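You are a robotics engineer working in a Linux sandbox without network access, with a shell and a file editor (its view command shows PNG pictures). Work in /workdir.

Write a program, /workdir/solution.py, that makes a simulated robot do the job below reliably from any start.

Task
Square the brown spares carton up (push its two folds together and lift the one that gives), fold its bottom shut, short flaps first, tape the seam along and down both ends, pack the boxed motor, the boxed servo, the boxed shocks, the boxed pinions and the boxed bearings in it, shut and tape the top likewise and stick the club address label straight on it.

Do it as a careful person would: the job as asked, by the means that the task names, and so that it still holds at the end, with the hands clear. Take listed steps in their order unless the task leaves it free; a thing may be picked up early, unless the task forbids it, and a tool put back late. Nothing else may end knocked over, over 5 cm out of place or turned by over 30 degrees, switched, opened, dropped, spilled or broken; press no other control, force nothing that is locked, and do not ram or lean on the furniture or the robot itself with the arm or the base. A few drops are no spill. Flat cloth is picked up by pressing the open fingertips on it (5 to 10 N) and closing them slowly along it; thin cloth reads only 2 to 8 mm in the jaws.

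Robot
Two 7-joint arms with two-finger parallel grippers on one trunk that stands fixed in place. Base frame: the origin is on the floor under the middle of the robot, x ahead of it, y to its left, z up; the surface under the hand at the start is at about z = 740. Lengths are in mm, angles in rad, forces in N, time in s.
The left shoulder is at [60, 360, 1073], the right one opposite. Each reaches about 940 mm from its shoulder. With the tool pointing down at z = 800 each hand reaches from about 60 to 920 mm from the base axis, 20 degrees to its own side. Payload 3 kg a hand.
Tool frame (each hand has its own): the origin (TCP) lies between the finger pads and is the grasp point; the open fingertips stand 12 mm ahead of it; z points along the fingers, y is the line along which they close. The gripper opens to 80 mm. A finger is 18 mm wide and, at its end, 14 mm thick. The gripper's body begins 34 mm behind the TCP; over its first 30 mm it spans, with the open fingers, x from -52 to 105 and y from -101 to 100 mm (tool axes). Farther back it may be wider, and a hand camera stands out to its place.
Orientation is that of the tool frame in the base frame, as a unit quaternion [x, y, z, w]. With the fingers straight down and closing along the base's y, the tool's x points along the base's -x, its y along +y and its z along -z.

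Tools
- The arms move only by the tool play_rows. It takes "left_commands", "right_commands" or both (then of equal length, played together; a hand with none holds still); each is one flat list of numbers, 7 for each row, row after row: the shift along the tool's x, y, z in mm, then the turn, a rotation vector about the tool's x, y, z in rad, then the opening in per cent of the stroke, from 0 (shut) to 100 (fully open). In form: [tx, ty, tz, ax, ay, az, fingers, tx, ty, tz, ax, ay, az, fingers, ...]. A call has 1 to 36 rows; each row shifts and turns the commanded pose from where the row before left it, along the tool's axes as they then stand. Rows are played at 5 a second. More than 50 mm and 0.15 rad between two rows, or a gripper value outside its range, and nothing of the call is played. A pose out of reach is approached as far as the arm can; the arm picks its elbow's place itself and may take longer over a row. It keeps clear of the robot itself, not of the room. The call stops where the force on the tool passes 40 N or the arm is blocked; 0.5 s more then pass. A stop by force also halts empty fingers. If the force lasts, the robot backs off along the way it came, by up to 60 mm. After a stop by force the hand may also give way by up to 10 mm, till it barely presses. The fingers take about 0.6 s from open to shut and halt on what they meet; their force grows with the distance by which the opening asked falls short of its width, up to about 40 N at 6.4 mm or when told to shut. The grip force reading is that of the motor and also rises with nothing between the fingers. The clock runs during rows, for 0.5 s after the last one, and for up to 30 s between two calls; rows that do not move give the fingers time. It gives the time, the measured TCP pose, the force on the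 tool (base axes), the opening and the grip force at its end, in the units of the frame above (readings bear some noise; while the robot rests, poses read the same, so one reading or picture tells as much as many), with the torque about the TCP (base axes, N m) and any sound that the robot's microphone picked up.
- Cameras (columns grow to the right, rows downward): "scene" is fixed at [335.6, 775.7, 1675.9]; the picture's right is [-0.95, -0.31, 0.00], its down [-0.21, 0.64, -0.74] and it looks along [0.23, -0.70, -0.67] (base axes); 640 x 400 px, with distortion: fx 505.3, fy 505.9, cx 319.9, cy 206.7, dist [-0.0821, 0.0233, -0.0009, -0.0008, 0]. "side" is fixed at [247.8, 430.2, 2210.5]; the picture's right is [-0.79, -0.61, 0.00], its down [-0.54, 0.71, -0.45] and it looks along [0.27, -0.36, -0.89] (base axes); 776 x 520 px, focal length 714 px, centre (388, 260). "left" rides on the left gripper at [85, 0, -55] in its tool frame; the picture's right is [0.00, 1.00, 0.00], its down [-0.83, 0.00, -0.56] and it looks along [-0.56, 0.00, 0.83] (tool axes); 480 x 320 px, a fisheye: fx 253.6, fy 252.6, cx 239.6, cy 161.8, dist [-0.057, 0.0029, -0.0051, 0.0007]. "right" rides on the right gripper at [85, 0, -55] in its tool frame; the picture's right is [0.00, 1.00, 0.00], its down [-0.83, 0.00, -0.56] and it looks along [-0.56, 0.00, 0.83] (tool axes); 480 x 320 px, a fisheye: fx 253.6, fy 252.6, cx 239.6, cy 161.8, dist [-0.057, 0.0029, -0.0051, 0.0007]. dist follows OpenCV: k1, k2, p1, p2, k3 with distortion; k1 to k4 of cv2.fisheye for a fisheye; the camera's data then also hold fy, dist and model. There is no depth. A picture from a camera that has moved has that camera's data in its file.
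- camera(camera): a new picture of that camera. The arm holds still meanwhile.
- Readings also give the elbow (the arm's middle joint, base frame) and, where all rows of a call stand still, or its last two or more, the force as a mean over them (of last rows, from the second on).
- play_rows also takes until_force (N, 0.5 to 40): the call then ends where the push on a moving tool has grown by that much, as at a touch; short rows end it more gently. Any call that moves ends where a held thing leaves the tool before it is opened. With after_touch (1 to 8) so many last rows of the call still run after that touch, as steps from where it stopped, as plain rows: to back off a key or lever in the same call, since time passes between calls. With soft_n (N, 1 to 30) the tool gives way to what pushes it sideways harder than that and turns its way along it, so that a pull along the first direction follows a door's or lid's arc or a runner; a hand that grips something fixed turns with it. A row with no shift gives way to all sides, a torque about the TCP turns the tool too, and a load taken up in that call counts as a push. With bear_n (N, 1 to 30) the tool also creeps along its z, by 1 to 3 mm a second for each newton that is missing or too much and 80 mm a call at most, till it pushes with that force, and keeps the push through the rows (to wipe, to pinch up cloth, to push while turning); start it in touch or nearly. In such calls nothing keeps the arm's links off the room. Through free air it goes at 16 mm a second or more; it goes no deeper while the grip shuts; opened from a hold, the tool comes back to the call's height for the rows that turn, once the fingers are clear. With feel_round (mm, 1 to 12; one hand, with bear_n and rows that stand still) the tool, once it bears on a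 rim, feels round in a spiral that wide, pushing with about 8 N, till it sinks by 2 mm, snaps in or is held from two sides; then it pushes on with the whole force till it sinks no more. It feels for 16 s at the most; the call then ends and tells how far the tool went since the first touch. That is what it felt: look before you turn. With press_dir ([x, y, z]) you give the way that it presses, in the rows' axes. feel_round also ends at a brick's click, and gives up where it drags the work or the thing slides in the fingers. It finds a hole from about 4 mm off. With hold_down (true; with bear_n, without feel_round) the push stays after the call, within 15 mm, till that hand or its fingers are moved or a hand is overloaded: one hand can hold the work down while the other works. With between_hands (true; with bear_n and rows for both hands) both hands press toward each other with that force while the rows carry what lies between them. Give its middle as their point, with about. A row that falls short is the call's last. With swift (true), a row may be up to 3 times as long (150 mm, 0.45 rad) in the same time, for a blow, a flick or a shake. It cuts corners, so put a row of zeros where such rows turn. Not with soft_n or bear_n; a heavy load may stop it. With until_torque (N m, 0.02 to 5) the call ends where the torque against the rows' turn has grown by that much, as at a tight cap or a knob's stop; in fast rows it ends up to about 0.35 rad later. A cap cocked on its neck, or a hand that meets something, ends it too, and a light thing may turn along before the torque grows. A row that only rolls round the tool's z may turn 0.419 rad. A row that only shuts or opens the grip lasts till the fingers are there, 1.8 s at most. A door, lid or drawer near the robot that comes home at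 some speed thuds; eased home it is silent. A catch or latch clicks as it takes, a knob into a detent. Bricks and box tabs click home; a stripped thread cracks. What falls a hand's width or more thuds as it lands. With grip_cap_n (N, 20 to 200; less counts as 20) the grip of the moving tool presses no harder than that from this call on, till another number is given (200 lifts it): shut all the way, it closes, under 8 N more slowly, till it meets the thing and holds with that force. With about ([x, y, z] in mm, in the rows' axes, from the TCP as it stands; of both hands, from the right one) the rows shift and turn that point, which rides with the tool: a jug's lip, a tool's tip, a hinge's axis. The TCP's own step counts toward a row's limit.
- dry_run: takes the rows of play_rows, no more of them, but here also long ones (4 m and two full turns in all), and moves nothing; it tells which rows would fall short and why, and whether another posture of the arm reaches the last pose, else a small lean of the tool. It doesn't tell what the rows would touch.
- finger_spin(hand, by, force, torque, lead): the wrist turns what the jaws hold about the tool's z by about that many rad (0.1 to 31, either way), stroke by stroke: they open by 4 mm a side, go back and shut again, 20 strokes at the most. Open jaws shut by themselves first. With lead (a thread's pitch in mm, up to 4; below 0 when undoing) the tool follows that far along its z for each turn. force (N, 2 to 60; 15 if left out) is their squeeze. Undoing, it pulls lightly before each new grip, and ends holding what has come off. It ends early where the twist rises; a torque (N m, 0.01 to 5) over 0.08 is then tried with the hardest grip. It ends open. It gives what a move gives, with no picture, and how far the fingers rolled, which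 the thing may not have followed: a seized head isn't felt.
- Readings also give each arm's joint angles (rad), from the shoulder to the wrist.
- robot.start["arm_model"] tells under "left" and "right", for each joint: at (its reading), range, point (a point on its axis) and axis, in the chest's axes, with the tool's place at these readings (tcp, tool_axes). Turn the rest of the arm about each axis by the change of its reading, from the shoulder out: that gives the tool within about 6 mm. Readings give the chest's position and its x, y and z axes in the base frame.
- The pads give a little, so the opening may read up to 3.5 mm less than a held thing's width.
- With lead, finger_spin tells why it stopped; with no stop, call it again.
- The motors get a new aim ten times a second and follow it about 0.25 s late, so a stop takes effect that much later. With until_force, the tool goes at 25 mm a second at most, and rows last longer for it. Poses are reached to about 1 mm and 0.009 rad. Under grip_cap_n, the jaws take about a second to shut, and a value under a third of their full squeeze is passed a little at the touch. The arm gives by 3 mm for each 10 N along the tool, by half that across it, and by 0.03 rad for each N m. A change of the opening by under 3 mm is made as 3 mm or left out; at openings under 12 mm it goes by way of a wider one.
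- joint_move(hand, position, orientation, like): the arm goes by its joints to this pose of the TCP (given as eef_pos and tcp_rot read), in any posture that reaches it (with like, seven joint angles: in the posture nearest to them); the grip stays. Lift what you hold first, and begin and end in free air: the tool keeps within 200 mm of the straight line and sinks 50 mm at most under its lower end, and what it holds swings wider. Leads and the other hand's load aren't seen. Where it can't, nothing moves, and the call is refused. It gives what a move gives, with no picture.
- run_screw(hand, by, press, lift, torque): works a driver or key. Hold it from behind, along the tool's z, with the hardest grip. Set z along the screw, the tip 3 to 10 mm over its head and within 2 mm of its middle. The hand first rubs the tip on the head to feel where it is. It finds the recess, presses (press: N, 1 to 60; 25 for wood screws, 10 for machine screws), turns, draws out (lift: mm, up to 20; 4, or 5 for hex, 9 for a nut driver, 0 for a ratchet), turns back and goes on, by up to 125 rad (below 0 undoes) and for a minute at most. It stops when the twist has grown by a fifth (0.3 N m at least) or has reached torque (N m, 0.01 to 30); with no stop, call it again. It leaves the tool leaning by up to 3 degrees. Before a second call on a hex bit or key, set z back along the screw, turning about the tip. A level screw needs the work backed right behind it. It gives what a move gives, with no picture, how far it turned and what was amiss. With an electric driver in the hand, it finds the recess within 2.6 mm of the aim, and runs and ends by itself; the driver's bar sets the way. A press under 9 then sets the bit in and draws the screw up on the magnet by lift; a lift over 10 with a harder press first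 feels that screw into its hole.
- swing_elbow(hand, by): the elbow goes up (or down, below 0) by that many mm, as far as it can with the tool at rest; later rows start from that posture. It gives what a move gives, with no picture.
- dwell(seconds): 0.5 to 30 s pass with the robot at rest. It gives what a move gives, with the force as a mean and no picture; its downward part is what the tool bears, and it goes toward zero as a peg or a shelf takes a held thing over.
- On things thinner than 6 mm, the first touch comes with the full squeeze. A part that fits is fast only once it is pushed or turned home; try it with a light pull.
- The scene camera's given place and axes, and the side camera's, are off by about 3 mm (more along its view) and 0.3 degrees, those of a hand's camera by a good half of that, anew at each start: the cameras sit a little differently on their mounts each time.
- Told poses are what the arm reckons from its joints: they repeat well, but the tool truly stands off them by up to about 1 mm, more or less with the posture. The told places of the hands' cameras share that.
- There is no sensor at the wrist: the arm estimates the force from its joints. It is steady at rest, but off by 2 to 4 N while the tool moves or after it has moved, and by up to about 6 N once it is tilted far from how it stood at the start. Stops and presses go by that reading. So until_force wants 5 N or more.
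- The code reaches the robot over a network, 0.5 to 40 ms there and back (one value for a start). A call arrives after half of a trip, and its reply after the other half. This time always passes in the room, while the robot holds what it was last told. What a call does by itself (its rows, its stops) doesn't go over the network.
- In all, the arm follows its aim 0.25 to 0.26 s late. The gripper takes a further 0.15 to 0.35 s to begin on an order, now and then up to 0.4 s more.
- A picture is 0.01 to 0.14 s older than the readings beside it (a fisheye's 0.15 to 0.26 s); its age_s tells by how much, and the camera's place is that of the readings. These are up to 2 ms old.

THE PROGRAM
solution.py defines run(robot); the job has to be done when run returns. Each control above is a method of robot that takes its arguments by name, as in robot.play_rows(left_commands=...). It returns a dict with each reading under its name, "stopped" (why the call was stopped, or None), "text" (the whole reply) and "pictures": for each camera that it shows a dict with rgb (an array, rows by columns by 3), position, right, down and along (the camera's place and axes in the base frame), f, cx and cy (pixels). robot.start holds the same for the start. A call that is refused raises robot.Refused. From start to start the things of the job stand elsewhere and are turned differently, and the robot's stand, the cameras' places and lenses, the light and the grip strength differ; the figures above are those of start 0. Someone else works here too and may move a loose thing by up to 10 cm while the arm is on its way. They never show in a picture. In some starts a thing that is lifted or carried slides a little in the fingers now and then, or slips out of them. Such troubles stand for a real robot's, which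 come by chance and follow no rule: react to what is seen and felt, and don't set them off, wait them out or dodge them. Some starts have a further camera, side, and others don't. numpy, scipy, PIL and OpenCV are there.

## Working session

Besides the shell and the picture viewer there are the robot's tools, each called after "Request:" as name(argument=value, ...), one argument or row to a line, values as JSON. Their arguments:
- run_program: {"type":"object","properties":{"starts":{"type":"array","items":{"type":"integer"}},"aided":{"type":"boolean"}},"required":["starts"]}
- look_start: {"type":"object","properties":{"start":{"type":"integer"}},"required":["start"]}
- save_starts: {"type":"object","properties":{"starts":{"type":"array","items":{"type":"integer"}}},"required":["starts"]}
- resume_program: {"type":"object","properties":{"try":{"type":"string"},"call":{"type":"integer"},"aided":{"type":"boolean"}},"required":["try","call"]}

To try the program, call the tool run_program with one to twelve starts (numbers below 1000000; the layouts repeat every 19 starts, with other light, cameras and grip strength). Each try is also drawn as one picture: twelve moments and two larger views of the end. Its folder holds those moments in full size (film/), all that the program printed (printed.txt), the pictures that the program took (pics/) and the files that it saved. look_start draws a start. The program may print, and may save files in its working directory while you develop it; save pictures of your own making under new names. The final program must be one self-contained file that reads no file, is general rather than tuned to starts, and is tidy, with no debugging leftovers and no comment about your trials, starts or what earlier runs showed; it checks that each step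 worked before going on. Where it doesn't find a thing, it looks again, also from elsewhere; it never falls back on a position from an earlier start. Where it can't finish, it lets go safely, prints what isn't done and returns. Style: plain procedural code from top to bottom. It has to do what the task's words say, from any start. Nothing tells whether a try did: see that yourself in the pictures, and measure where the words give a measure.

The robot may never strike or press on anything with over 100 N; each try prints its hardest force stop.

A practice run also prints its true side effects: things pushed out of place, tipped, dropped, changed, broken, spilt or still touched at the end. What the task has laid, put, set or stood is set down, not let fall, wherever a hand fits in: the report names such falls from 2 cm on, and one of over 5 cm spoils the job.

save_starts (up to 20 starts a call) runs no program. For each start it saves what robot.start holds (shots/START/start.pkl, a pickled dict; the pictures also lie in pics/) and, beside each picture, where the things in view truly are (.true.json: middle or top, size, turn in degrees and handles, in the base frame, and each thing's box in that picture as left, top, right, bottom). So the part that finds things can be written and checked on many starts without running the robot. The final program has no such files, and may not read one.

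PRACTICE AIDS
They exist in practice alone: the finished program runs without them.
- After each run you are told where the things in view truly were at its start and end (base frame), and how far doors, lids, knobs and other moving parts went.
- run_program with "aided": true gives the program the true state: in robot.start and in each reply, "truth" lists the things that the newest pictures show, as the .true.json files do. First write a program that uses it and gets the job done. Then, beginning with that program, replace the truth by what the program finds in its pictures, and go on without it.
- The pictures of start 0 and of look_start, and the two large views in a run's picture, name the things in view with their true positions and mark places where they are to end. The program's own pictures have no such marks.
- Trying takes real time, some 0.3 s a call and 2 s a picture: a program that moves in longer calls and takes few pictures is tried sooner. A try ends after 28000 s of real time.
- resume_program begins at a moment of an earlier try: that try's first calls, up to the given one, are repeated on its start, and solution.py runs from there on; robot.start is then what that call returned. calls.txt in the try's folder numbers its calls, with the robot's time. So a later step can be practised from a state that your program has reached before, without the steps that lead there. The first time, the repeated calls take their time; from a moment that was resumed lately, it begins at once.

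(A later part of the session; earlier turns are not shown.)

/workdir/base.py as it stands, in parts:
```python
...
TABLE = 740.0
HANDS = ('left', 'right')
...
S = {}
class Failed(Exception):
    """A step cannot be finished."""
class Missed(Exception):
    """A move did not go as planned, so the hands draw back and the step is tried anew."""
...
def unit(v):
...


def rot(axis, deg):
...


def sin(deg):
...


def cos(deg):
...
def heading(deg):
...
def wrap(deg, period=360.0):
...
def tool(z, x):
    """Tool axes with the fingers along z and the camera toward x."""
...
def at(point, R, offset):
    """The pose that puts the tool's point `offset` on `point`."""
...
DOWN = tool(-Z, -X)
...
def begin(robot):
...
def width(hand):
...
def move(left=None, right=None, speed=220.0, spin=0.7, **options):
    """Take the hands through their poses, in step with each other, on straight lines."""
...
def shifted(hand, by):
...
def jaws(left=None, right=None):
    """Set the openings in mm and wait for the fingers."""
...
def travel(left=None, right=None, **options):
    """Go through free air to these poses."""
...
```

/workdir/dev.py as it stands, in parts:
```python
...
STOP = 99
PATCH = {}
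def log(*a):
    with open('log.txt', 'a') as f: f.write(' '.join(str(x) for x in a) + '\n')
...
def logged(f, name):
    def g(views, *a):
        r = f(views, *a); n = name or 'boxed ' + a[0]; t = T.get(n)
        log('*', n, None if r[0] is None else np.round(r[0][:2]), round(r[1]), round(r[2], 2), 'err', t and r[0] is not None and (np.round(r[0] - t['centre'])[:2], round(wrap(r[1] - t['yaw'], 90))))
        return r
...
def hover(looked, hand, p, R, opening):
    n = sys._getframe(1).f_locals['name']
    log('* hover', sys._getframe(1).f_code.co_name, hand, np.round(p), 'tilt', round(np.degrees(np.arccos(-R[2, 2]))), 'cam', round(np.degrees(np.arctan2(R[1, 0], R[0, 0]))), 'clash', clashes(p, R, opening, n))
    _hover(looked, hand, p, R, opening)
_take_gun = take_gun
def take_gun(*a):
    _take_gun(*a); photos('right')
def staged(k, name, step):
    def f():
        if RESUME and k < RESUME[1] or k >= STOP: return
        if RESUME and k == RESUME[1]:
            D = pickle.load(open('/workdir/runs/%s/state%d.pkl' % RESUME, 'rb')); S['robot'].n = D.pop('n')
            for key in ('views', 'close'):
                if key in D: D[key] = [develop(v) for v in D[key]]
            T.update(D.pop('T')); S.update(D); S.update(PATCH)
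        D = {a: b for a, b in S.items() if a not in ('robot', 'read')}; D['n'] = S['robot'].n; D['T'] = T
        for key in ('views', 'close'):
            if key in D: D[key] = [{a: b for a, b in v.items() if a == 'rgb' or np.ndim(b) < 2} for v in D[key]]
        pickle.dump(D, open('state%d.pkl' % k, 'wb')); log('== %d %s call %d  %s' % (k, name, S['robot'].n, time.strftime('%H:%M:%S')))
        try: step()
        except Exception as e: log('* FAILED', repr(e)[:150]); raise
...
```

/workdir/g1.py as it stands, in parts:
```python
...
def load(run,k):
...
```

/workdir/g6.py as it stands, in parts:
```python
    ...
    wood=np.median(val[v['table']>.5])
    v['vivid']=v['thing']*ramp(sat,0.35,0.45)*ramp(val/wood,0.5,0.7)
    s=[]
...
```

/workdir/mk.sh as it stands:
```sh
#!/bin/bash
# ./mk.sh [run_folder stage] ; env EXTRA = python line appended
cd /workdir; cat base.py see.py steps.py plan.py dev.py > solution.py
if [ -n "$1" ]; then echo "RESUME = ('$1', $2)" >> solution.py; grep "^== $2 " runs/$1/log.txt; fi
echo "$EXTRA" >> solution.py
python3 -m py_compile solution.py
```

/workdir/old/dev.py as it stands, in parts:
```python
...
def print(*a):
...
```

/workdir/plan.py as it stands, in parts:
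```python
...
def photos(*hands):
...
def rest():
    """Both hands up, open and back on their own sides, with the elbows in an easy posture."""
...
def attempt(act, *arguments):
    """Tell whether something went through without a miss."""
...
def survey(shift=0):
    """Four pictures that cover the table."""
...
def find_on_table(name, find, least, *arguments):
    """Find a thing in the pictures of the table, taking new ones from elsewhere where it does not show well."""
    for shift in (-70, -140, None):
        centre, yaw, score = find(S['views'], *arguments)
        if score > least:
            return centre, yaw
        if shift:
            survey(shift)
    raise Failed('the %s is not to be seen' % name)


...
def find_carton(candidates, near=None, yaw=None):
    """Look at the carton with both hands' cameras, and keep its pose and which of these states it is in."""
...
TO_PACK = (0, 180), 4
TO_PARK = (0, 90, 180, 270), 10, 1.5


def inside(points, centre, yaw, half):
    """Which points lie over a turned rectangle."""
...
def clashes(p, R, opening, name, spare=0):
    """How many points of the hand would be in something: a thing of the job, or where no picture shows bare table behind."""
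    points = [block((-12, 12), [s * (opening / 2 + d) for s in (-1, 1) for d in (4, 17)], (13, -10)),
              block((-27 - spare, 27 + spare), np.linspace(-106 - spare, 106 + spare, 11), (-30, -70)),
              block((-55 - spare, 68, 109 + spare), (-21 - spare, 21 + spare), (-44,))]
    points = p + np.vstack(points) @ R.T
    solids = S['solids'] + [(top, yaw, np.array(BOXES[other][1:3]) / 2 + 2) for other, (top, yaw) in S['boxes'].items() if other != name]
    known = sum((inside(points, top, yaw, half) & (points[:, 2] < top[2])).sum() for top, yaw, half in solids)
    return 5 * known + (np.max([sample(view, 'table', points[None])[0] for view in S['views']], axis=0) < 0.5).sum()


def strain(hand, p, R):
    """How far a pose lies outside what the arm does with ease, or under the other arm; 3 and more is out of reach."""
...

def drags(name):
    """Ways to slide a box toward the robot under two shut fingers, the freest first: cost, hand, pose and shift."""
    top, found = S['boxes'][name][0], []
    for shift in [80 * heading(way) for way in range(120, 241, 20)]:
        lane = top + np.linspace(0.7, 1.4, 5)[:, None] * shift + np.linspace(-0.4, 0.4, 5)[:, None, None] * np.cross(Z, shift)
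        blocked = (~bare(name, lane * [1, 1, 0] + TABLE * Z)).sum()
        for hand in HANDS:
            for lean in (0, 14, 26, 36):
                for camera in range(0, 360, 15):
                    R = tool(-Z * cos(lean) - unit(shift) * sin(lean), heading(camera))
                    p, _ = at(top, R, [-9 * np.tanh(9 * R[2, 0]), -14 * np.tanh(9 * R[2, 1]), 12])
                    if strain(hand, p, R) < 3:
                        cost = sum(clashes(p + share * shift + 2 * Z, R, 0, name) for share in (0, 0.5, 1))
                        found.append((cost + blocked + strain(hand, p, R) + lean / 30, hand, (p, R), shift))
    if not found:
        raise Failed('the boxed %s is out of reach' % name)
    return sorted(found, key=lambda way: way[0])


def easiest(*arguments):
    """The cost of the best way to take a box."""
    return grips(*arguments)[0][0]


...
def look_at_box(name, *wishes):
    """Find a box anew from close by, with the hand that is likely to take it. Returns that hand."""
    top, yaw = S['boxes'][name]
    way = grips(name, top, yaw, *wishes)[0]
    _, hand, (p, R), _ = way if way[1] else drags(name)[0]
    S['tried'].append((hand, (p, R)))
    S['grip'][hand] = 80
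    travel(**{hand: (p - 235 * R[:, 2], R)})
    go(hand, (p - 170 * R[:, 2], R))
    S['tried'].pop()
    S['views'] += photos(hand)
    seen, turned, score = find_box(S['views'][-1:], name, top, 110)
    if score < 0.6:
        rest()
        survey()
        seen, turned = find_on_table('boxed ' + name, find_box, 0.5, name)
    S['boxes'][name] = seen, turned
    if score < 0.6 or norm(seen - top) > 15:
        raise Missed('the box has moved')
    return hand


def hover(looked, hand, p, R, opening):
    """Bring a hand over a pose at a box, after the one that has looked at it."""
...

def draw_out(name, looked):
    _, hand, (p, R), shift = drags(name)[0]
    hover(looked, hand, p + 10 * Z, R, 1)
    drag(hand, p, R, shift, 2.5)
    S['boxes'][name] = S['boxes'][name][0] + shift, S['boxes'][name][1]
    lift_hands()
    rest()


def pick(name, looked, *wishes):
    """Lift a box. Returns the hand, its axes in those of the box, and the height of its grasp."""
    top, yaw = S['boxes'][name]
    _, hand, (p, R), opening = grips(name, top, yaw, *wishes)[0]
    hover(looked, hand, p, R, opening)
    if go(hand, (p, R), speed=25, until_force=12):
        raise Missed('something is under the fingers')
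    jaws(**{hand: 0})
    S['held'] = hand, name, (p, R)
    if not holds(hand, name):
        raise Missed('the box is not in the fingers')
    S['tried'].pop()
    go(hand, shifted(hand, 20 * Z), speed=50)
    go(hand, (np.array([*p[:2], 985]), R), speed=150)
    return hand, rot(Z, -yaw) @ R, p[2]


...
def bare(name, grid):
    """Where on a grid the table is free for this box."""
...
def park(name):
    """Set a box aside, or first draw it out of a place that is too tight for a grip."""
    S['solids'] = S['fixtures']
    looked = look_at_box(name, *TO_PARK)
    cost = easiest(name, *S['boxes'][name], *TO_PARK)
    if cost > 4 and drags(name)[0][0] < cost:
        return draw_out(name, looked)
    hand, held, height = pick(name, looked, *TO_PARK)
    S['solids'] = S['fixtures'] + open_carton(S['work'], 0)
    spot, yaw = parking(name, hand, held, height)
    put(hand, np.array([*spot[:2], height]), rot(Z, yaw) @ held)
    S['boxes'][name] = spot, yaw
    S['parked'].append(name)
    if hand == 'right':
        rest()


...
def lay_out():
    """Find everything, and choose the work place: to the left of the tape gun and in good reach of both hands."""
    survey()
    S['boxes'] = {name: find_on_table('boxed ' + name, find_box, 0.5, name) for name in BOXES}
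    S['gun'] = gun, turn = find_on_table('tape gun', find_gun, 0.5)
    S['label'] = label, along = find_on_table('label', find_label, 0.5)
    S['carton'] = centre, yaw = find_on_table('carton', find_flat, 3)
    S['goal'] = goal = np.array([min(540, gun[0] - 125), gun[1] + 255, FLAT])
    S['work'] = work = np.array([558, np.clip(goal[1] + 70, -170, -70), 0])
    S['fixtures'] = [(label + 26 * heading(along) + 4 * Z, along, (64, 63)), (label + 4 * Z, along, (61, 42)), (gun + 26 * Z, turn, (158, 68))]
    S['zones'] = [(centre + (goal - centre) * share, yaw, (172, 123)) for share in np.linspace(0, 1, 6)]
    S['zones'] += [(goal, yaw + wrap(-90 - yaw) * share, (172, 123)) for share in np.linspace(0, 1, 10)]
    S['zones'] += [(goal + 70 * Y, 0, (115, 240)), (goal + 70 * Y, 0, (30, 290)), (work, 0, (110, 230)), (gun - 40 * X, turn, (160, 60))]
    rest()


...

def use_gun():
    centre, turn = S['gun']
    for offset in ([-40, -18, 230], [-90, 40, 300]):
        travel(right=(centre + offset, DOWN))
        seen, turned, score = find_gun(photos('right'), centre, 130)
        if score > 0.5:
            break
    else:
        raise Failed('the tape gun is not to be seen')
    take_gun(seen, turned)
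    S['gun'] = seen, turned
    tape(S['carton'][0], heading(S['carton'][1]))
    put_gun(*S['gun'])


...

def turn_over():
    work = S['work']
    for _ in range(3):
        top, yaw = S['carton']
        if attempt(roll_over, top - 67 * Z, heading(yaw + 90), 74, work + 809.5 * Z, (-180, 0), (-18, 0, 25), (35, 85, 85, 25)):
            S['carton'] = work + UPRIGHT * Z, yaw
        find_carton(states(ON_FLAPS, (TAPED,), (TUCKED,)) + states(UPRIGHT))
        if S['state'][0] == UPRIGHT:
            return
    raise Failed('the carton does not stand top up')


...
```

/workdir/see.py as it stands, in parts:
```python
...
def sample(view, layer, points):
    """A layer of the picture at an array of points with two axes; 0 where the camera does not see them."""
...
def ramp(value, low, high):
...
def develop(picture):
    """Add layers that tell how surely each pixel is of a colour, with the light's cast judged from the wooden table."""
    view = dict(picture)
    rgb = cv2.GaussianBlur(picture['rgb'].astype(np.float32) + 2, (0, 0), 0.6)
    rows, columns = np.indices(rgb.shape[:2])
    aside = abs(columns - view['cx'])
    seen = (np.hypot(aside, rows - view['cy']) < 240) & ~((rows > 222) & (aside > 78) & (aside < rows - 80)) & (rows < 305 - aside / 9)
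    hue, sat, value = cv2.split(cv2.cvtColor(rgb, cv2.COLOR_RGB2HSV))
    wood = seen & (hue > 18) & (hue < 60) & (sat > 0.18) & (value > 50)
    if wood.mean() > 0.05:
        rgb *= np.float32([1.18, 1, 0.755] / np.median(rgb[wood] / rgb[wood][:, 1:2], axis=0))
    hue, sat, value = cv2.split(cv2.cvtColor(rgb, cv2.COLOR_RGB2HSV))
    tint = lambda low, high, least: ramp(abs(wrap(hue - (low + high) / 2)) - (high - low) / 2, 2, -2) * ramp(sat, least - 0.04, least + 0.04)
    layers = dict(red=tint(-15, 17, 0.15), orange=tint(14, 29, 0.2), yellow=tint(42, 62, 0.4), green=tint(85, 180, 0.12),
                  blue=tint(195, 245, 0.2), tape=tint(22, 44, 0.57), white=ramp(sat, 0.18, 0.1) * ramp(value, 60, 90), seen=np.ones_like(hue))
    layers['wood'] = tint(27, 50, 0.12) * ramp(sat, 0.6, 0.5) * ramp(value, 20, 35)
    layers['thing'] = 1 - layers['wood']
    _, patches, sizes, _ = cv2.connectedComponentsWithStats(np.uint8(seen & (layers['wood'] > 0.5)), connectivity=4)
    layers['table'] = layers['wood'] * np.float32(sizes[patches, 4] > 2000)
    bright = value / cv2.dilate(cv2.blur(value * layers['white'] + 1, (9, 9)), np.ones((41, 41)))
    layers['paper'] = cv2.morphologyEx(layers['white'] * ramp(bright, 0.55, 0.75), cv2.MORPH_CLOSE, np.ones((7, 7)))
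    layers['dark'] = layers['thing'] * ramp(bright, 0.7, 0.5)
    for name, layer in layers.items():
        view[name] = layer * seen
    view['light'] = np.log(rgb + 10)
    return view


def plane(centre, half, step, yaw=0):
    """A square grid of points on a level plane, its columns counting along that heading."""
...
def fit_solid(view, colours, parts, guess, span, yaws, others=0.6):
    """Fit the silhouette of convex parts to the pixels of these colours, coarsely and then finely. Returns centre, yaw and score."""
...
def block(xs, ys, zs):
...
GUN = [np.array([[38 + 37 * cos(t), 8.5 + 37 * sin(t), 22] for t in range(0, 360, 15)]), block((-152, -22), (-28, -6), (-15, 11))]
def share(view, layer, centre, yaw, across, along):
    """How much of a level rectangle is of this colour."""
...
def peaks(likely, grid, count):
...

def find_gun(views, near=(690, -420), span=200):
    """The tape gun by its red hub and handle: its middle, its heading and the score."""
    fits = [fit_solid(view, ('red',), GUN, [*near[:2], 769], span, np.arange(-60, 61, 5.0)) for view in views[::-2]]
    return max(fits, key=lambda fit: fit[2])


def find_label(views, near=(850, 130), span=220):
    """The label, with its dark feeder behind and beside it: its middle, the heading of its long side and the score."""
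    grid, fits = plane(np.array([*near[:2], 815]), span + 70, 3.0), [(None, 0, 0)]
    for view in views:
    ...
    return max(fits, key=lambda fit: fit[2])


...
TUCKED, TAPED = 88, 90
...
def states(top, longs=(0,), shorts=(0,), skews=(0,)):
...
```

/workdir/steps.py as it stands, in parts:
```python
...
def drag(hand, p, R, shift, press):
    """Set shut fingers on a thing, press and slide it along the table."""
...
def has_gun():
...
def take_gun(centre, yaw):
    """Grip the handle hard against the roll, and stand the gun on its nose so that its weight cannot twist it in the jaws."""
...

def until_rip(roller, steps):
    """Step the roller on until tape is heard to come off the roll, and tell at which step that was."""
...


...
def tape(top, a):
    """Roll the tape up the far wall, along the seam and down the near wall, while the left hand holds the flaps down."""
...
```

View /workdir/v/a.png

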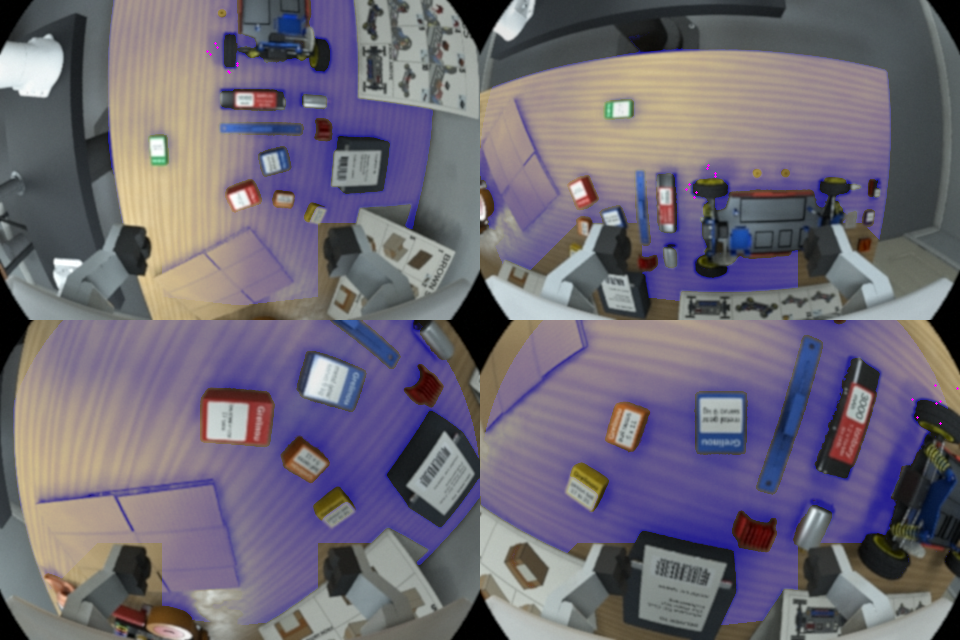

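```bash
cd /workdir && python3 - <<'EOF'
import re
s=open('plan.py').read()
s=s.replace("block((-27 - spare, 27 + spare), np.linspace","block((-27 - spare, 0, 27 + spare), np.linspace")
open('plan.py','w').write(s)
EOF
python3 g7.py | head -1; grep -n 'MISSED\|left the tool' runs/074_start70/log.txt runs/076_start92/log.txt | cut -c1-170; ls runs/074_start70/pic02* runs/076_start92/pic02[5-9]*; cat pv.py
```

```text
34 35 38 39 45 59 74 86 [520. 250. 764.] 180 0 0 0.23648467180770932 0.6286921501159668
runs/074_start70/log.txt:162:* MISSED fold_short out of reach
runs/074_start70/log.txt:215: 211 tape:9 L-1,0,6 w51.6 R-3,-1,2 w0.0 C[510,-134,861] y2 t90 Kbf=87 fbf=87 ftf=2 lbf=90 rbf=90 !! stopped in row 1 (right hand): the held t
runs/074_start70/log.txt:216:* MISSED use_gun stopped in row 1 (right hand): the held thing left the tool; the commanded pose is now the measured 
runs/076_start92/log.txt:249: 242 put_gun:2 L1,0,-1 w60.2 R3,-5,1 w0.0 C[549,-136,861] y0 t90 Kbf=90 fbf=90 lbf=90 rbf=90 rw=89 !! heard: thud|stopped in row 6 (right han
runs/076_start92/log.txt:250:* MISSED use_gun stopped in row 6 (right hand): the held thing left the tool; the commanded pose is now the measured 
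runs/074_start70/pic0204_right.pkl
runs/074_start70/pic0218_left.pkl
runs/074_start70/pic0219_right.pkl
runs/074_start70/pic0223_right.pkl
runs/074_start70/pic0226_right.pkl
runs/076_start92/pic0250_right.pkl
runs/076_start92/pic0254_right.pkl
runs/076_start92/pic0257_right.pkl
import pickle,glob,sys,numpy as np
from PIL import Image
# pv.py run n1 n2 ... : montage of pictures by call number
run=sys.argv[1]; f=[glob.glob('runs/%s/pic%04d_*.pkl'%(run,int(n)))[0] if ':' not in n else glob.glob('runs/%s/pic%04d_*.pkl'%(n.split(':')[0],int(n.split(':')[1])))[0] for n in sys.argv[2:]]
cols=min(3,len(f)) if len(f)!=4 else 2
W=Image.new('RGB',(480*cols,320*((len(f)+cols-1)//cols)))
for i,x in enumerate(f): W.paste(Image.fromarray(pickle.load(open(x,'rb'))[0]['rgb']),(480*(i%cols),320*(i//cols)))
W.save('v/a.png')
```

```bash
cd /workdir && python3 pv.py 074_start70 204 219 223 226 076_start92:250 076_start92:254
```

```text
(no output)
```

View /workdir/v/a.png

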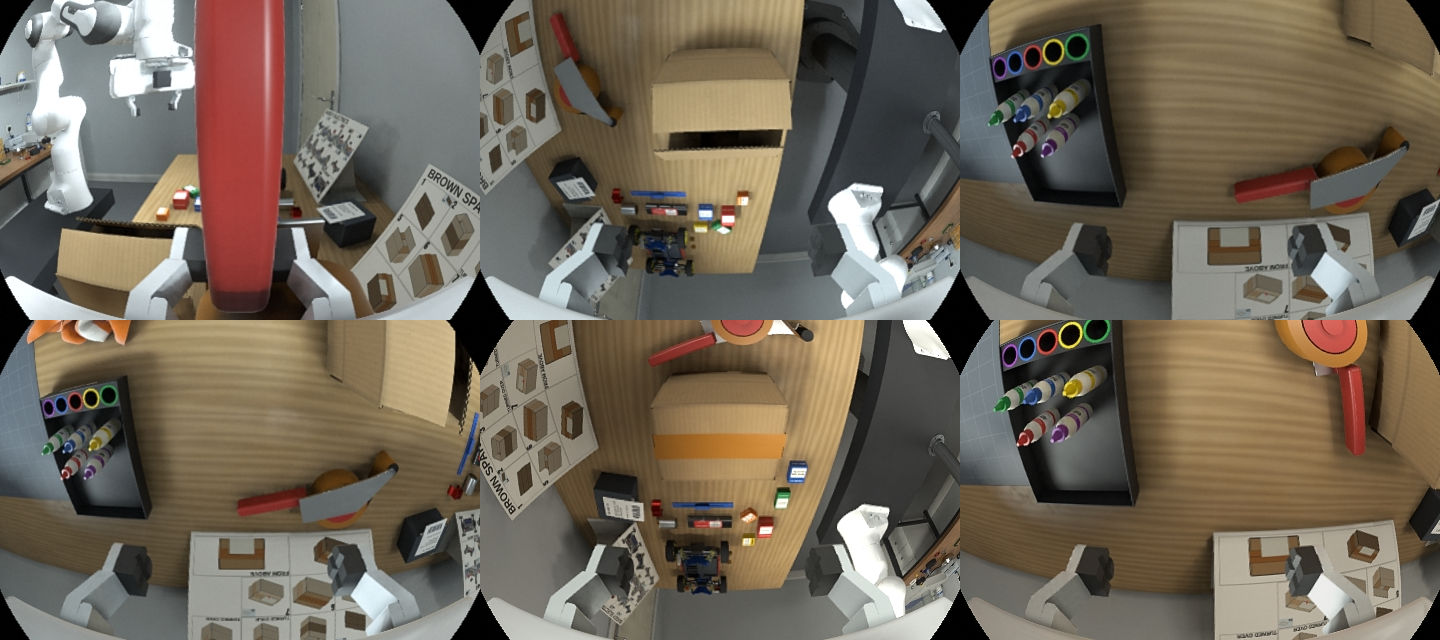

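```bash
cd /workdir && python3 - <<'EOF'
import pickle
for f in ('runs/074_start70/pic0226_right.pkl','runs/076_start92/pic0257_right.pkl','runs/076_start92/pic0250_right.pkl'):
    v,T=pickle.load(open(f,'rb'))
    print([t for k,t in T.items() if 'gun' in k or 'tape' in k], T['brown spares carton'])
EOF
sed -n '215,232p' runs/074_start70/log.txt | cut -c1-150; sed -n '249,268p' runs/076_start92/log.txt | cut -c1-150
```

```text
[{'name': 'red tape gun', 'centre': [685.0, -242.0, 1040.0], 'size': [307.0, 125.0, 58.0], 'yaw': -106.0, 'tilt': 89, 'foot_top_z': [886.0, 1194.0], 'handles': [[668.0, -241.0, 1133.0]]}] {'name': 'brown spares carton', 'centre': [505.0, -134.0, 861.0], 'size': [200.0, 101.0, 4.0], 'yaw': 2.0, 'tilt': 90, 'foot_top_z': [811.0, 912.0]}
[{'name': 'red tape gun', 'centre': [542.0, -237.0, 769.0], 'size': [307.0, 125.0, 58.0], 'yaw': -161.0, 'tilt': 0, 'foot_top_z': [740.0, 798.0], 'handles': [[625.0, -191.0, 769.0]]}] {'name': 'brown spares carton', 'centre': [549.0, -136.0, 861.0], 'size': [200.0, 101.0, 4.0], 'yaw': 0.0, 'tilt': 90, 'foot_top_z': [811.0, 912.0]}
[{'name': 'red tape gun', 'centre': [542.0, -237.0, 769.0], 'size': [307.0, 125.0, 58.0], 'yaw': -161.0, 'tilt': 0, 'foot_top_z': [740.0, 798.0], 'handles': [[625.0, -191.0, 769.0]]}] {'name': 'brown spares carton', 'centre': [549.0, -136.0, 861.0], 'size': [200.0, 101.0, 4.0], 'yaw': 0.0, 'tilt': 90, 'foot_top_z': [811.0, 912.0]}
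 211 tape:9 L-1,0,6 w51.6 R-3,-1,2 w0.0 C[510,-134,861] y2 t90 Kbf=87 fbf=87 ftf=2 lbf=90 rbf=90 !! stopped in row 1 (right hand): the held thing left
* MISSED use_gun stopped in row 1 (right hand): the held thing left the tool; the commanded pose is now the measured 
 212 draw_back:5 L0,-1,6 w51.6 R-3,0,2 w50.2 C[510,-134,861] y2 t90 Kbf=87 fbf=87 ftf=2 lbf=90 rbf=90 
 213 draw_back:7 L0,1,-1 w52.3 R-3,0,0 w50.2 C[506,-134,861] y2 t90 Kbf=59 fbf=58 lbf=89 rbf=89 rw=87 
 214 lift_hands:3 L-2,-2,-2 w52.1 R-3,-1,0 w50.2 C[505,-134,861] y2 t90 Kbf=52 fbf=52 lbf=89 rbf=89 rw=87 
 215 rest:6 L0,0,2 w79.9 R0,-1,1 w79.9 C[505,-134,861] y2 t90 Kbf=52 Ktf=1 fbf=52 lbf=89 rbf=89 
 216 find_carton:7 L-1,3,0 w79.9 R0,-1,0 w79.9 C[505,-134,861] y2 t90 Kbf=52 Ktf=1 fbf=52 lbf=89 rbf=89 rw=87 
 217 find_carton:8 L-1,3,0 w79.9 R0,-1,0 w79.9 C[505,-134,861] y2 t90 Kbf=52 Ktf=1 fbf=52 lbf=89 rbf=89 rw=87 
* carton [504. -62. 912.] 2.0 40.4 (912, 55, 13, 2) err (array([-2.,  0.,  0.]), np.float64(0.0)) 4.2s
 220 rest:6 L-1,1,0 w79.9 R-2,0,0 w79.9 C[505,-134,861] y2 t90 Kbf=52 Ktf=1 fbf=52 lbf=89 rbf=89 
 221 use_gun:3 L-1,2,0 w79.9 R-1,0,1 w79.9 C[505,-134,861] y2 t90 Kbf=52 fbf=52 rbf=89 
 222 use_gun:4 L-1,1,-1 w79.9 R0,0,1 w79.9 C[505,-134,861] y2 t90 Kbf=52 fbf=52 rbf=89 
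* red tape gun [ 786. -258.] 12 0.36 err (array([101., -16.]), 28)
 224 use_gun:3 L0,1,-1 w79.9 R0,-1,0 w79.9 C[505,-134,861] y2 t90 Kbf=52 fbf=52 ftf=1 lbf=89 rbf=89 rw=87 
 225 use_gun:4 L0,2,0 w79.9 R0,0,0 w79.9 C[505,-134,861] y2 t90 Kbf=52 fbf=52 ftf=1 lbf=89 rbf=89 rw=87 
* red tape gun [ 785. -231.] -19 0.32 err (array([100.,  11.]), -3)
* FAILED Failed('the tape gun is not to be seen')
 227 draw_back:7 L1,0,-1 w79.9 R0,-1,0 w79.9 C[505,-134,861] y2 t90 Kbf=52 fbf=52 ftf=1 lbf=89 rbf=89 rw=87 
 242 put_gun:2 L1,0,-1 w60.2 R3,-5,1 w0.0 C[549,-136,861] y0 t90 Kbf=90 fbf=90 lbf=90 rbf=90 rw=89 !! heard: thud|stopped in row 6 (right hand): the h
* MISSED use_gun stopped in row 6 (right hand): the held thing left the tool; the commanded pose is now the measured 
 243 draw_back:5 L0,-1,-1 w60.2 R3,-6,0 w50.2 C[549,-136,861] y0 t90 Kbf=90 fbf=90 lbf=90 rbf=90 rw=89 
 244 draw_back:7 L1,-1,0 w60.2 R5,-4,0 w50.2 C[549,-136,861] y0 t90 Kbf=90 fbf=90 lbf=90 rbf=90 rw=89 
 245 lift_hands:3 L1,0,-1 w60.2 R4,-6,-1 w50.2 C[549,-136,861] y0 t90 Kbf=90 fbf=90 lbf=90 rbf=90 rw=89 
 246 rest:6 L-1,1,-2 w79.9 R1,-1,-1 w79.9 C[549,-136,861] y0 t90 Kbf=90 fbf=90 lbf=90 
 247 find_carton:7 L0,-1,-3 w79.9 R0,-2,-1 w79.9 C[549,-136,861] y0 t90 Kbf=90 Ktf=1 fbf=90 lbf=90 rbf=90 rw=89 
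 248 find_carton:8 L0,0,-2 w79.9 R-1,0,0 w79.9 C[549,-136,861] y0 t90 Kbf=90 Ktf=1 fbf=90 lbf=90 rbf=90 rw=89 
* carton [551. -66. 912.] 0.0 33.41 (912, 90, 88, 0) err (array([ 0., -2.,  0.]), np.float64(0.0)) 1.8s
* tape share [1.0, 1.0]
 251 rest:6 L1,0,-1 w79.9 R0,-1,0 w79.9 C[549,-136,861] y0 t90 Kbf=90 fbf=90 lbf=90 
 252 use_gun:3 L0,-1,-2 w79.9 R-1,0,1 w79.9 C[549,-136,861] y0 t90 Kbf=90 
 253 use_gun:4 L1,-2,-2 w79.9 R0,0,0 w79.9 C[549,-136,861] y0 t90 Kbf=90 
* red tape gun [ 692. -522.] -13 0.33 err (array([ 150., -285.]), -32)
 255 use_gun:3 L1,0,-1 w79.9 R-1,-1,1 w79.9 C[549,-136,861] y0 t90 Kbf=90 fbf=90 lbf=90 rbf=90 
 256 use_gun:4 L2,0,0 w79.9 R-2,-1,1 w79.9 C[549,-136,861] y0 t90 Kbf=90 fbf=90 lbf=90 rbf=90 
* red tape gun [ 715. -555.] 58 0.37 err (array([ 173., -318.]), 39)
* FAILED Failed('the tape gun is not to be seen')
 258 draw_back:7 L1,1,-2 w79.9 R-1,-2,0 w79.9 C[549,-136,861] y0 t90 Kbf=90 fbf=90 lbf=90 rbf=90 
 259 rest:6 L0,1,-2 w79.9 R0,-1,1 w79.9 C[549,-136,861] y0 t90 Kbf=90 fbf=90 lbf=90 
```

```bash
cd /workdir && python3 - <<'EOF'
s=open('see.py').read()
s=s.replace('''def find_label(views''','''def find_fallen_gun(views):
    """The gun anywhere, by its handle and the roll beyond that: middle, heading, score, and 1 if its hub is up or else -1."""
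    grid, fits = plane(np.array([600, -280, 780]), 360, 3.0), [(None, 0, 0, 1)]
    for view in views:
        local = lambda layer, cells: cv2.blur(sample(view, layer, grid), (cells, cells))
        for guess in peaks(local('red', 7) * local('wood', 21), grid, 5):
            handle, along, score = fit_solid(view, ('red',), [block((-65, 65), (-11, 11), (0, -26))], guess, 70, np.arange(0, 180, 7.5), 0)
            for yaw in (along, along + 180):
                for up in (1, -1):
                    centre = handle + rot(Z, yaw) @ [87, 17 * up, -11]
                    roll = lambda layer, size: share(view, layer, gun_hub(centre, yaw, up), yaw, size, size)
                    fits.append((centre, yaw, score * roll('red' if up > 0 else 'white', 24) * min(1, roll('tape', 100) / 0.1), up))
    return max(fits, key=lambda fit: fit[2])


def find_label(views''')
s=s.replace('''def find_gun(views''','''def gun_hub(centre, yaw, up=1):
    return centre + rot(Z, yaw) @ [38, 8.5 * up, 22 if up > 0 else 29]


def find_gun(views''')
s=s.replace("""    layers['dark'] =""","""    layers['vivid'] = layers['thing'] * ramp(sat, 0.35, 0.45) * ramp(value, 40, 60)
    layers['dark'] =""")
open('see.py','w').write(s)
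s=open('g6.py').read()
s=s.replace("    v['vivid']=","    #")
open('g6.py','w').write(s)
EOF
python3 g6.py | cut -c1-60
cat > g8.py <<'EOF'
from g1 import *
import time
def pk(run,n): return pickle.load(open(glob.glob('runs/%s/pic%04d_*.pkl'%(run,n))[0],'rb'))
for run,ns in (('074_start70',(218,219,223,226)),('076_start92',(249,250,254,257))):
    for n in ns:
        t=time.time(); c,yaw,s,up=find_fallen_gun([develop(pk(run,n)[0])]); print(run,n,c is not None and np.round(c),round(yaw),round(s,2),up,round(time.time()-t,1))
for run in sorted(glob.glob('runs/076_*'))[:6]:
    load(run[5:],1); c,yaw,s,up=find_fallen_gun(S['views']); print(run,np.round(c-S['gun'][0]),round(wrap(yaw-S['gun'][1])),round(s,2),up)
EOF
python3 g8.py
```

```text
0 074_start57 0.001 0.000 0.000 | 0.000 0.000 0.000 | 0.000 
1 076_start77 0.001 0.001 0.003 | 0.000 0.000 0.002 | 0.000 
2 074_start59 0.002 0.000 0.000 | 0.000 0.000 0.000 | 0.002 
3 076_start79 0.000 0.000 0.000 | 0.000 0.000 0.000 | 0.000 
5 076_start81 0.000 0.000 0.000 | 0.000 0.000 0.000 | 0.000 
6 074_start63 0.000 0.000 0.000 | 0.000 0.000 0.000 | 0.000 
7 074_start64 0.000 0.000 0.000 | 0.000 0.000 0.000 | 0.000 
7 076_start83 0.001 0.000 0.000 | 0.000 0.000 0.000 | 0.000 
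8 076_start84 0.000 0.000 0.000 | 0.000 0.000 0.000 | 0.000 
9 076_start85 0.085 0.016 0.005 | 0.095 0.012 0.004 | 0.095 
11 074_start68 0.000 0.001 0.010 | 0.000 0.001 0.006 | 0.000
13 074_start70 0.000 0.000 0.000 | 0.000 0.000 0.000 | 0.000
13 076_start89 0.000 0.000 0.000 | 0.000 0.000 0.000 | 0.000
14 076_start90 0.115 0.040 0.000 | 0.118 0.060 0.002 | 0.136
15 076_start91 0.000 0.000 0.000 | 0.000 0.000 0.000 | 0.000
16 076_start92 0.000 0.000 0.000 | 0.000 0.000 0.000 | 0.000
17 076_start93 0.000 0.000 0.000 | 0.001 0.000 0.000 | 0.000
18 074_start75 0.000 0.000 0.000 | 0.000 0.000 0.000 | 0.000
074_start70 218 [ 829. -115.  769.] 107 0.66 -1 0.8
074_start70 219 [ 834. -119.  769.] 104 0.85 -1 0.8
074_start70 223 [ 831. -119.  769.] 103 0.88 -1 0.8
074_start70 226 [ 831. -118.  769.] 103 0.82 -1 0.8
076_start92 249 [ 562. -555.  769.] 62 0.0 -1 0.8
076_start92 250 [ 545. -238.  769.] 199 0.05 1 0.8
076_start92 254 [ 545. -238.  769.] 198 0.61 1 0.8
076_start92 257 [ 545. -240.  769.] 199 0.91 1 0.8
runs/076_start77 [ 1. -0.  0.] -1 0.88 1
runs/076_start79 [ 0. -0.  0.] 0 0.89 1
runs/076_start81 [3. 0. 0.] 0 0.86 1
runs/076_start83 [ 2. -3.  0.] -2 0.89 1
runs/076_start84 [2. 1. 0.] 0 0.83 1
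runs/076_start85 [ 1. -1.  0.] -1 0.88 1
```

```bash
cd /workdir && cat > g9.py <<'EOF'
from g1 import *
def pk(run,n): return pickle.load(open(glob.glob('runs/%s/pic%04d_*.pkl'%(run,n))[0],'rb'))
for f in sorted(glob.glob('runs/07[46]_*/log.txt'))[::-1]:
    run=f.split('/')[1]; L=open(f).read().split('\n')
    k=[i for i,l in enumerate(L) if 'use_gun:4' in l]
    if not k: continue
    load(run,1); v,T=pk(run,int(L[k[0]].split()[0])+1); v=develop(v); t=T['red tape gun']
    a=find_gun([v],S['gun'][0],130); b=find_fallen_gun([v]); c=find_fallen_gun(S['views'])
    print(run,*['%s %4.1f %.2f |'%(np.round((r[0]-t['centre'])@rot(Z,t['yaw']))[:2].astype(int),wrap(r[1]-t['yaw']),r[2]) for r in (a,b,c)],b[3],c[3])
EOF
python3 g9.py
```

```text
076_start93 [-1 -2] -0.1 0.73 | [ 4 -1]  0.2 0.90 | [ 2 -3]  0.2 0.90 | 1 1
076_start92 [ 1 -1]  1.1 0.74 | [ 4 -2]  0.8 0.92 | [ 3 -2]  0.8 0.89 | 1 1
076_start91 [-2  1]  0.9 0.74 | [0 0]  0.3 0.92 | [ 0 -4]  0.3 0.82 | 1 1
076_start90 [4 0]  1.0 0.69 | [ 8 -1]  0.2 0.83 | [5 0]  0.2 0.89 | 1 1
076_start89 [ 2 -2]  0.9 0.75 | [ 5 -3]  0.3 0.92 | [4 3] -0.5 0.91 | 1 1
076_start85 [-2 -2]  0.7 0.69 | [ 7 -3] -0.2 0.83 | [ 3 -6]  0.7 0.88 | 1 1
076_start84 [1 0]  0.6 0.72 | [ 4 -2]  0.0 0.90 | [2 0]  0.8 0.83 | 1 1
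076_start83 [-2  1]  1.1 0.72 | [3 0]  0.8 0.89 | [ 3 -6]  0.0 0.89 | 1 1
076_start81 [-2  0]  1.0 0.75 | [-2 -1]  0.2 0.94 | [ 1 -5]  0.2 0.86 | 1 1
076_start79 [-1 -3]  1.0 0.72 | [ 4 -4]  0.2 0.89 | [ 3 -1]  1.0 0.89 | 1 1
076_start77 [1 2]  0.6 0.74 | [3 1]  0.0 0.92 | [ 0 -2]  0.0 0.88 | 1 1
074_start75 [2 1]  0.9 0.73 | [6 0]  0.3 0.91 | [0 1]  1.2 0.92 | 1 1
074_start70 [-2  1]  1.9 0.73 | [ 3 -1]  0.5 0.88 | [ 1 -2]  0.5 0.91 | 1 1
074_start68 [0 0]  1.1 0.70 | [ 4 -2]  0.0 0.89 | [ 6 -8] -8.3 0.72 | 1 1
074_start64 [-2  2]  1.1 0.74 | [-1  0]  0.0 0.93 | [-1 -3]  0.0 0.89 | 1 1
074_start63 [-1  1]  1.1 0.72 | [2 0]  0.0 0.90 | [ 3 -1]  0.8 0.80 | 1 1
074_start59 [-3  1]  1.1 0.73 | [ 1 -1]  0.0 0.92 | [ 1 -2]  0.8 0.88 | 1 1
074_start57 [-3  0]  1.1 0.73 | [ 1 -2]  0.0 0.90 | [ 3 -5]  0.0 0.86 | 1 1
```

```bash
cd /workdir && mkdir -p old/v076 && cp base.py see.py steps.py plan.py old/v076/ && python3 - <<'EOF'
s=open('see.py').read()
a=s.index('def find_gun(views'); b=s.index('def find_label(views')
s=s[:a]+'''def find_gun(views):
    """The tape gun by its red handle and the roll beyond: its middle, its heading, the score, and 1 if its hub is up or else -1."""
    grid, fits = plane(np.array([600, -280, 780]), 360, 3.0), [(None, 0, 0, 1)]
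    for view in views:
        local = lambda layer, cells: cv2.blur(sample(view, layer, grid), (cells, cells))
        for guess in peaks(local('red', 7) * local('wood', 21), grid, 5):
            handle, along, score = fit_solid(view, ('red',), [block((-65, 65), (-11, 11), (0, -26))], guess, 70, np.arange(0, 180, 7.5), 0)
            for yaw in (along, along - 180):
                for up in (1, -1):
                    centre = handle + rot(Z, yaw) @ [84, 18 * up, -11]
                    roll = lambda layer, size: share(view, layer, gun_top(centre, yaw, up), yaw, size, size)
                    sure = score * roll('red' if up > 0 else 'white', 24) * min(1, roll('tape', 100) / 0.1)
                    if up > 0 and sure > 0.5:
                        centre = fit_solid(view, ('red',), GUN, centre, 12, yaw + np.array([0, 1]))[0]
                    fits.append((centre, wrap(yaw), sure, up))
    return max(fits, key=lambda fit: fit[2])


'''+s[b:]
s=s.replace('''def gun_hub(centre, yaw, up=1):
''','''def gun_top(centre, yaw, up):
    """The middle of the roll's upper face: the hub, or the plate on its other side."""
''')
open('see.py','w').write(s)

s=open('steps.py').read()
s=s.replace('''def until_rip(''','''def rehang_gun(p, R, home, facing):
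    """Pinch the handle's end, so that the gun swings in the jaws and hangs from it. Tip its nose ahead and lay it down hub up."""
    nose, upright = home + [30, -18, -29], tool(-Z, facing * X)
    raised = lambda angle: (nose + rot(Y, angle) @ [-285, 0, 29], rot(Y, -np.interp(angle, [35, 80], [0, 70])) @ upright)
    if move(right=(p, R), speed=25, until_force=12):
        raise Missed('something is under the fingers')
    jaws(right=0)
    if not has_gun():
        raise Missed('the tape gun is not in the fingers')
    move(right=[shifted('right', 280 * Z), shifted('right', 370 * Z)], speed=100)
    move(right=(np.array([p[0], home[1] + 30, p[2] + 370]), R), speed=150)
    travel(right=(home + [-40, -18, 370], upright), speed=150)
    move(right=[(raised(80)[0] + 40 * Z, raised(80)[1]), raised(80)], speed=100, spin=0.5)
    move(right=[raised(angle) for angle in range(75, 34, -5)] + [(home + [-135, -18, 0], upright)], speed=80, spin=0.5)
    jaws(right=44)
    move(right=shifted('right', 200 * Z))


def until_rip(''')
open('steps.py','w').write(s)

s=open('plan.py').read()
s=s.replace('''        centre, yaw, score = find(S['views'], *arguments)
        if score > least:
            return centre, yaw
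''','''        centre, yaw, score, *side = find(S['views'], *arguments)
        if score > least:
            return centre, yaw, *side
''')
a=s.index('def drags(name)'); b=s.index('def easiest')
s=s[:a]+'''def drags(name, top, shifts=TO_ROBOT):
    """Ways to slide a thing under two shut fingers, the freest first: cost, hand, pose and shift."""
    found = []
    for shift in shifts:
        lane = top + np.linspace(0.7, 1.4, 5)[:, None] * shift + np.linspace(-0.4, 0.4, 5)[:, None, None] * np.cross(Z, shift)
        blocked = (~bare(name, lane * [1, 1, 0] + TABLE * Z)).sum()
        for hand in HANDS:
            for lean in (0, 14, 26, 36):
                for camera in range(0, 360, 15):
                    R = tool(-Z * cos(lean) - unit(shift) * sin(lean), heading(camera))
                    p, _ = at(top, R, [-9 * np.tanh(9 * R[2, 0]), -14 * np.tanh(9 * R[2, 1]), 12])
                    if strain(hand, p, R) < 3:
                        cost = sum(clashes(p + share * shift + 2 * Z, R, 0, name) for share in (0, 0.5, 1))
                        found.append((cost + blocked + strain(hand, p, R) + lean / 30, hand, (p, R), shift))
    if not found:
        raise Failed('the %s is out of reach' % name)
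    return sorted(found, key=lambda way: way[0])


'''+s[b:]
s=s.replace("TO_PARK = (0, 90, 180, 270), 10, 1.5\n","TO_PARK = (0, 90, 180, 270), 10, 1.5\nTO_ROBOT = [80 * heading(way) for way in range(120, 241, 20)]\n")
s=s.replace("way if way[1] else drags(name)[0]","way if way[1] else drags(name, top)[0]")
a=s.index('def draw_out'); b=s.index('def pick(')
s=s[:a]+'''def slide(looked, hand, grip, shift):
    p, R = grip
    hover(looked, hand, p + 10 * Z, R, 1)
    drag(hand, p, R, shift, 2.5)
    rest()


'''+s[b:]
s=s.replace('''    cost = easiest(name, *S['boxes'][name], *TO_PARK)
    if cost > 4 and drags(name)[0][0] < cost:
        return draw_out(name, looked)
''','''    top, yaw = S['boxes'][name]
    if easiest(name, top, yaw, *TO_PARK) > 4:
        cost, hand, grip, shift = drags(name, top)[0]
        if cost < easiest(name, top, yaw, *TO_PARK):
            slide(looked, hand, grip, shift)
            S['boxes'][name] = top + shift, yaw
            return
''')
s=s.replace("S['gun'] = gun, turn = find_on_table('tape gun', find_gun, 0.5)","gun, turn, _ = find_on_table('tape gun', find_gun, 0.5)\n    S['home'] = gun")
a=s.index('def use_gun'); b=s.index('def turn_over')
s=s[:a]+'''def fetch_gun():
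    """Bring the gun back from where it has got to, or first slide it to where there is room to pinch its handle."""
    survey()
    centre, yaw, up = find_on_table('tape gun', find_gun, 0.5)
    rest()
    home, end = S['home'] + 35 * Y, centre + rot(Z, yaw) @ [-135, -18 * up, 0]
    ways = [(tool(-Z, facing * up * heading(yaw)), facing) for facing in (-1, 1)]
    costs = [clashes(end, R, 44, 'gun') + strain('right', end, R) for R, _ in ways]
    if min(costs) < 3 or norm(centre - home) < 30:
        R, facing = ways[np.argmin(costs)]
        hover('right', 'right', end, R, 44)
        return rehang_gun(end, R, home, facing)
    outline = centre + block(range(-150, 151, 30), (-45, 45), (0,)) @ rot(Z, yaw).T
    shifts = [min(120, norm(home - centre)) * heading(way) for way in range(0, 360, 15)]
    shift = min(shifts, key=lambda shift: norm(centre + shift - home) + 50 * inside(outline + shift, *S['carton'], (104, 74)).sum())
    slide('right', *drags('gun', gun_top(centre, yaw, up), [shift])[0][1:])


def gun_at_hand():
    """Tell whether the gun lies at its place, hub up and with room for the hand beside it. Else do something about that."""
    top, yaw = S['carton']
    S['solids'] = S['fixtures'][:2] + [(top + 55 * Z, yaw, (110, 80))]
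    travel(right=(S['home'] + [-40, 0, 230], DOWN))
    view, = photos('right')
    centre, turn, score, up = find_gun([view])
    if score < 0.5 or up < 0 or abs(turn) > 30 or norm(centre - S['home']) > 70:
        attempt(fetch_gun)
    elif share(view, 'vivid', centre + rot(Z, turn) @ [-28, -112, 53], turn, 84, 44) > 0.03:
        attempt(slide, 'right', *drags('gun', gun_top(centre, turn, up), [38 * heading(turn + 90)])[0][1:])
    else:
        S['gun'] = centre, turn
        return True
    return False


def use_gun():
    take_gun(*S['gun'])
    tape(S['carton'][0], heading(S['carton'][1]))


def seal():
    taped = False
    for _ in range(14):
        if gun_at_hand():
            if taped:
                return rest()
            taped = attempt(use_gun)
            if taped:
                attempt(put_gun, *S['gun'])
        top, yaw = find_carton(states(S['state'][0], (TAPED, 46), (TUCKED,)))
        taped = taped and min(share(view, 'tape', top + 3 * Z, yaw, 190, 30) for view in S['close']) > 0.6
    raise Failed('the tape gun is not back at its place' if taped else 'the tape does not hold')


'''+s[b:]
open('plan.py','w').write(s)

s=open('dev.py').read()
s=s.replace("    n = sys._getframe(1).f_locals['name']\n","    n = sys._getframe(1).f_locals.get('name') or sys._getframe(2).f_locals.get('name', 'gun')\n")
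s=s.replace("""def take_gun(*a):
    _take_gun(*a); photos('right')
""","").replace("_take_gun = take_gun\n","")
s=s.replace("T.update(D.pop('T')); S.update(D); S.update(PATCH)","""T.update(D.pop('T')); S.update(D); S.update(PATCH)
            if 'home' not in S and 'gun' in S: S['home'] = S['gun'][0]
            if LATE: S['robot'].n = LATE; begin(S['robot']); S['grip'].update({h: 0 for h in HANDS if width(h) < 30})""").replace("PATCH = {}","PATCH = {}\nLATE = 0")
s=s.replace("round(r[2], 2), 'err'","round(r[2], 2), r[3:], 'err'")
open('dev.py','w').write(s)
EOF
grep -n "fixtures'\] =" plan.py | cut -c1-120; EXTRA="LATE=251; STOP=7" ./mk.sh 076_start92 6
```

```text
331:    S['fixtures'] = [(label + 26 * heading(along) + 4 * Z, along, (64, 63)), (label + 4 * Z, along, (61, 42)), (gun 
490:    S['fixtures'] = S['fixtures'] + open_carton(*S['carton'])
== 6 tape the bottom call 181  04:26:12
```

Request:
resume_program(
  try="076_start92",
  call=251,
  aided=true,
)

```text
start 92: the program ran to its end; ended at 1041 s after 338 calls; force stops 4, the hardest at 40 N; side effects: none; picture: runs/077_start92/film.png
truly, at the start (base frame, mm): brown spares carton middle [601.0, -69.0, 742.0], turned -77.0 degrees; boxed motor middle [566.0, 165.0, 760.0], turned -83.0 degrees; brown spares carton inside top [557.0, -79.0, 813.0], turned -77.0 degrees; boxed servo middle [479.0, 73.0, 753.0], turned 162.0 degrees; boxed shocks middle [441.0, 202.0, 751.0], turned -61.0 degrees; boxed pinions middle [582.0, 81.0, 750.0], turned -78.0 degrees; boxed bearings middle [648.0, 80.0, 752.0], turned 15.0 degrees; club address label middle [807.0, 199.0, 815.0], turned -101.0 degrees; blue battery strap middle [598.0, 255.0, 747.0], turned 0.0 degrees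; long stick pack middle [578.0, 319.0, 752.0], turned 0.0 degrees; red finned motor clamp middle [732.0, 257.0, 757.0], turned -90.0 degrees; silver buggy motor middle [712.0, 321.0, 758.0], turned 0.0 degrees; rear left buggy wheel middle [533.0, 415.0, 802.0], turned to -0.0 degrees (shut 0.0, open 360.0); rear right buggy wheel middle [707.0, 415.0, 802.0], turned to -0.0 degrees (shut 0.0, open 360.0); label feeder middle [832.0, 193.0, 777.0], turned -101.0 degrees; brown spares carton back bottom flap middle [547.0, -224.0, 751.0], turned to 0.0 degrees (shut 90.0, open 0.0)
truly, at the end (base frame, mm): brown spares carton middle [549.0, -136.0, 861.0], turned 0.0 degrees; boxed motor middle [407.0, 340.0, 760.0], turned 0.0 degrees; brown spares carton inside top [549.0, -64.0, 906.0], turned 0.0 degrees; boxed servo middle [348.0, 120.0, 753.0], turned 0.0 degrees; boxed shocks middle [371.0, 220.0, 751.0], turned 180.0 degrees; boxed pinions middle [452.0, 420.0, 750.0], turned 90.0 degrees; boxed bearings middle [461.0, 290.0, 752.0], turned 45.0 degrees; club address label middle [807.0, 199.0, 815.0], turned -101.0 degrees; brown spares carton back bottom flap middle [552.0, -28.0, 912.0], turned to 90.3 degrees (shut 90.0, open 0.0); brown spares carton back wall middle [552.0, 8.0, 861.0], turned to 91.3 degrees (shut 90.0, open 0.0); brown spares carton front bottom flap middle [549.0, -100.0, 912.0], turned to 90.3 degrees (shut 90.0, open 0.0); brown spares carton left bottom flap middle [484.0, -65.0, 908.0], turned to 90.0 degrees (shut 90.0, open 0.0); red tape gun middle [543.0, -237.0, 769.0], turned -161.0 degrees; rear left buggy wheel middle [533.0, 415.0, 802.0], turned to -0.0 degrees (shut 0.0, open 360.0); long stick pack middle [578.0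, 319.0, 752.0], turned 0.0 degrees; blue battery strap middle [598.0, 255.0, 747.0], turned 0.0 degrees
truly, parts that move: rear left buggy wheel turns from 0 (shut) to 360 (open) degrees: -0 at the start, -0 to -0 on the way, -0 at the end; rear right buggy wheel turns from 0 (shut) to 360 (open) degrees: -0 at the start, -0 to -0 on the way, -0 at the end; brown spares carton back bottom flap turns from 90 (shut) to 0 (open) degrees: 0 at the start, -93.5 to 90.4 on the way, 90.3 at the end; brown spares carton right bottom flap turns from 90 (shut) to 0 (open) degrees: -0 at the start, -0 to 144.6 on the way, 90 at the end; brown spares carton back wall turns from 90 (shut) to 0 (open) degrees: 178 at the start, 46.3 to 178 on the way, 91.3 at the end; brown spares carton right wall turns from 90 (shut) to 0 (open) degrees: 2 at the start, 2 to 133.7 on the way, 88.7 at the end; brown spares carton left wall turns from 90 (shut) to 0 (open) degrees: 2 at the start, 2 to 98 on the way, 88.7 at the end; brown spares carton back top flap turns from 90 (shut) to 0 (open) degrees: 0 at the start, -0.2 to 1.5 on the way, 1.4 at the end
Stopped: the tape does not hold. Not done: tape the bottom, turn the carton over, open the top flaps, pack the boxes, fold the top, tape the top, stick the label on.
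```

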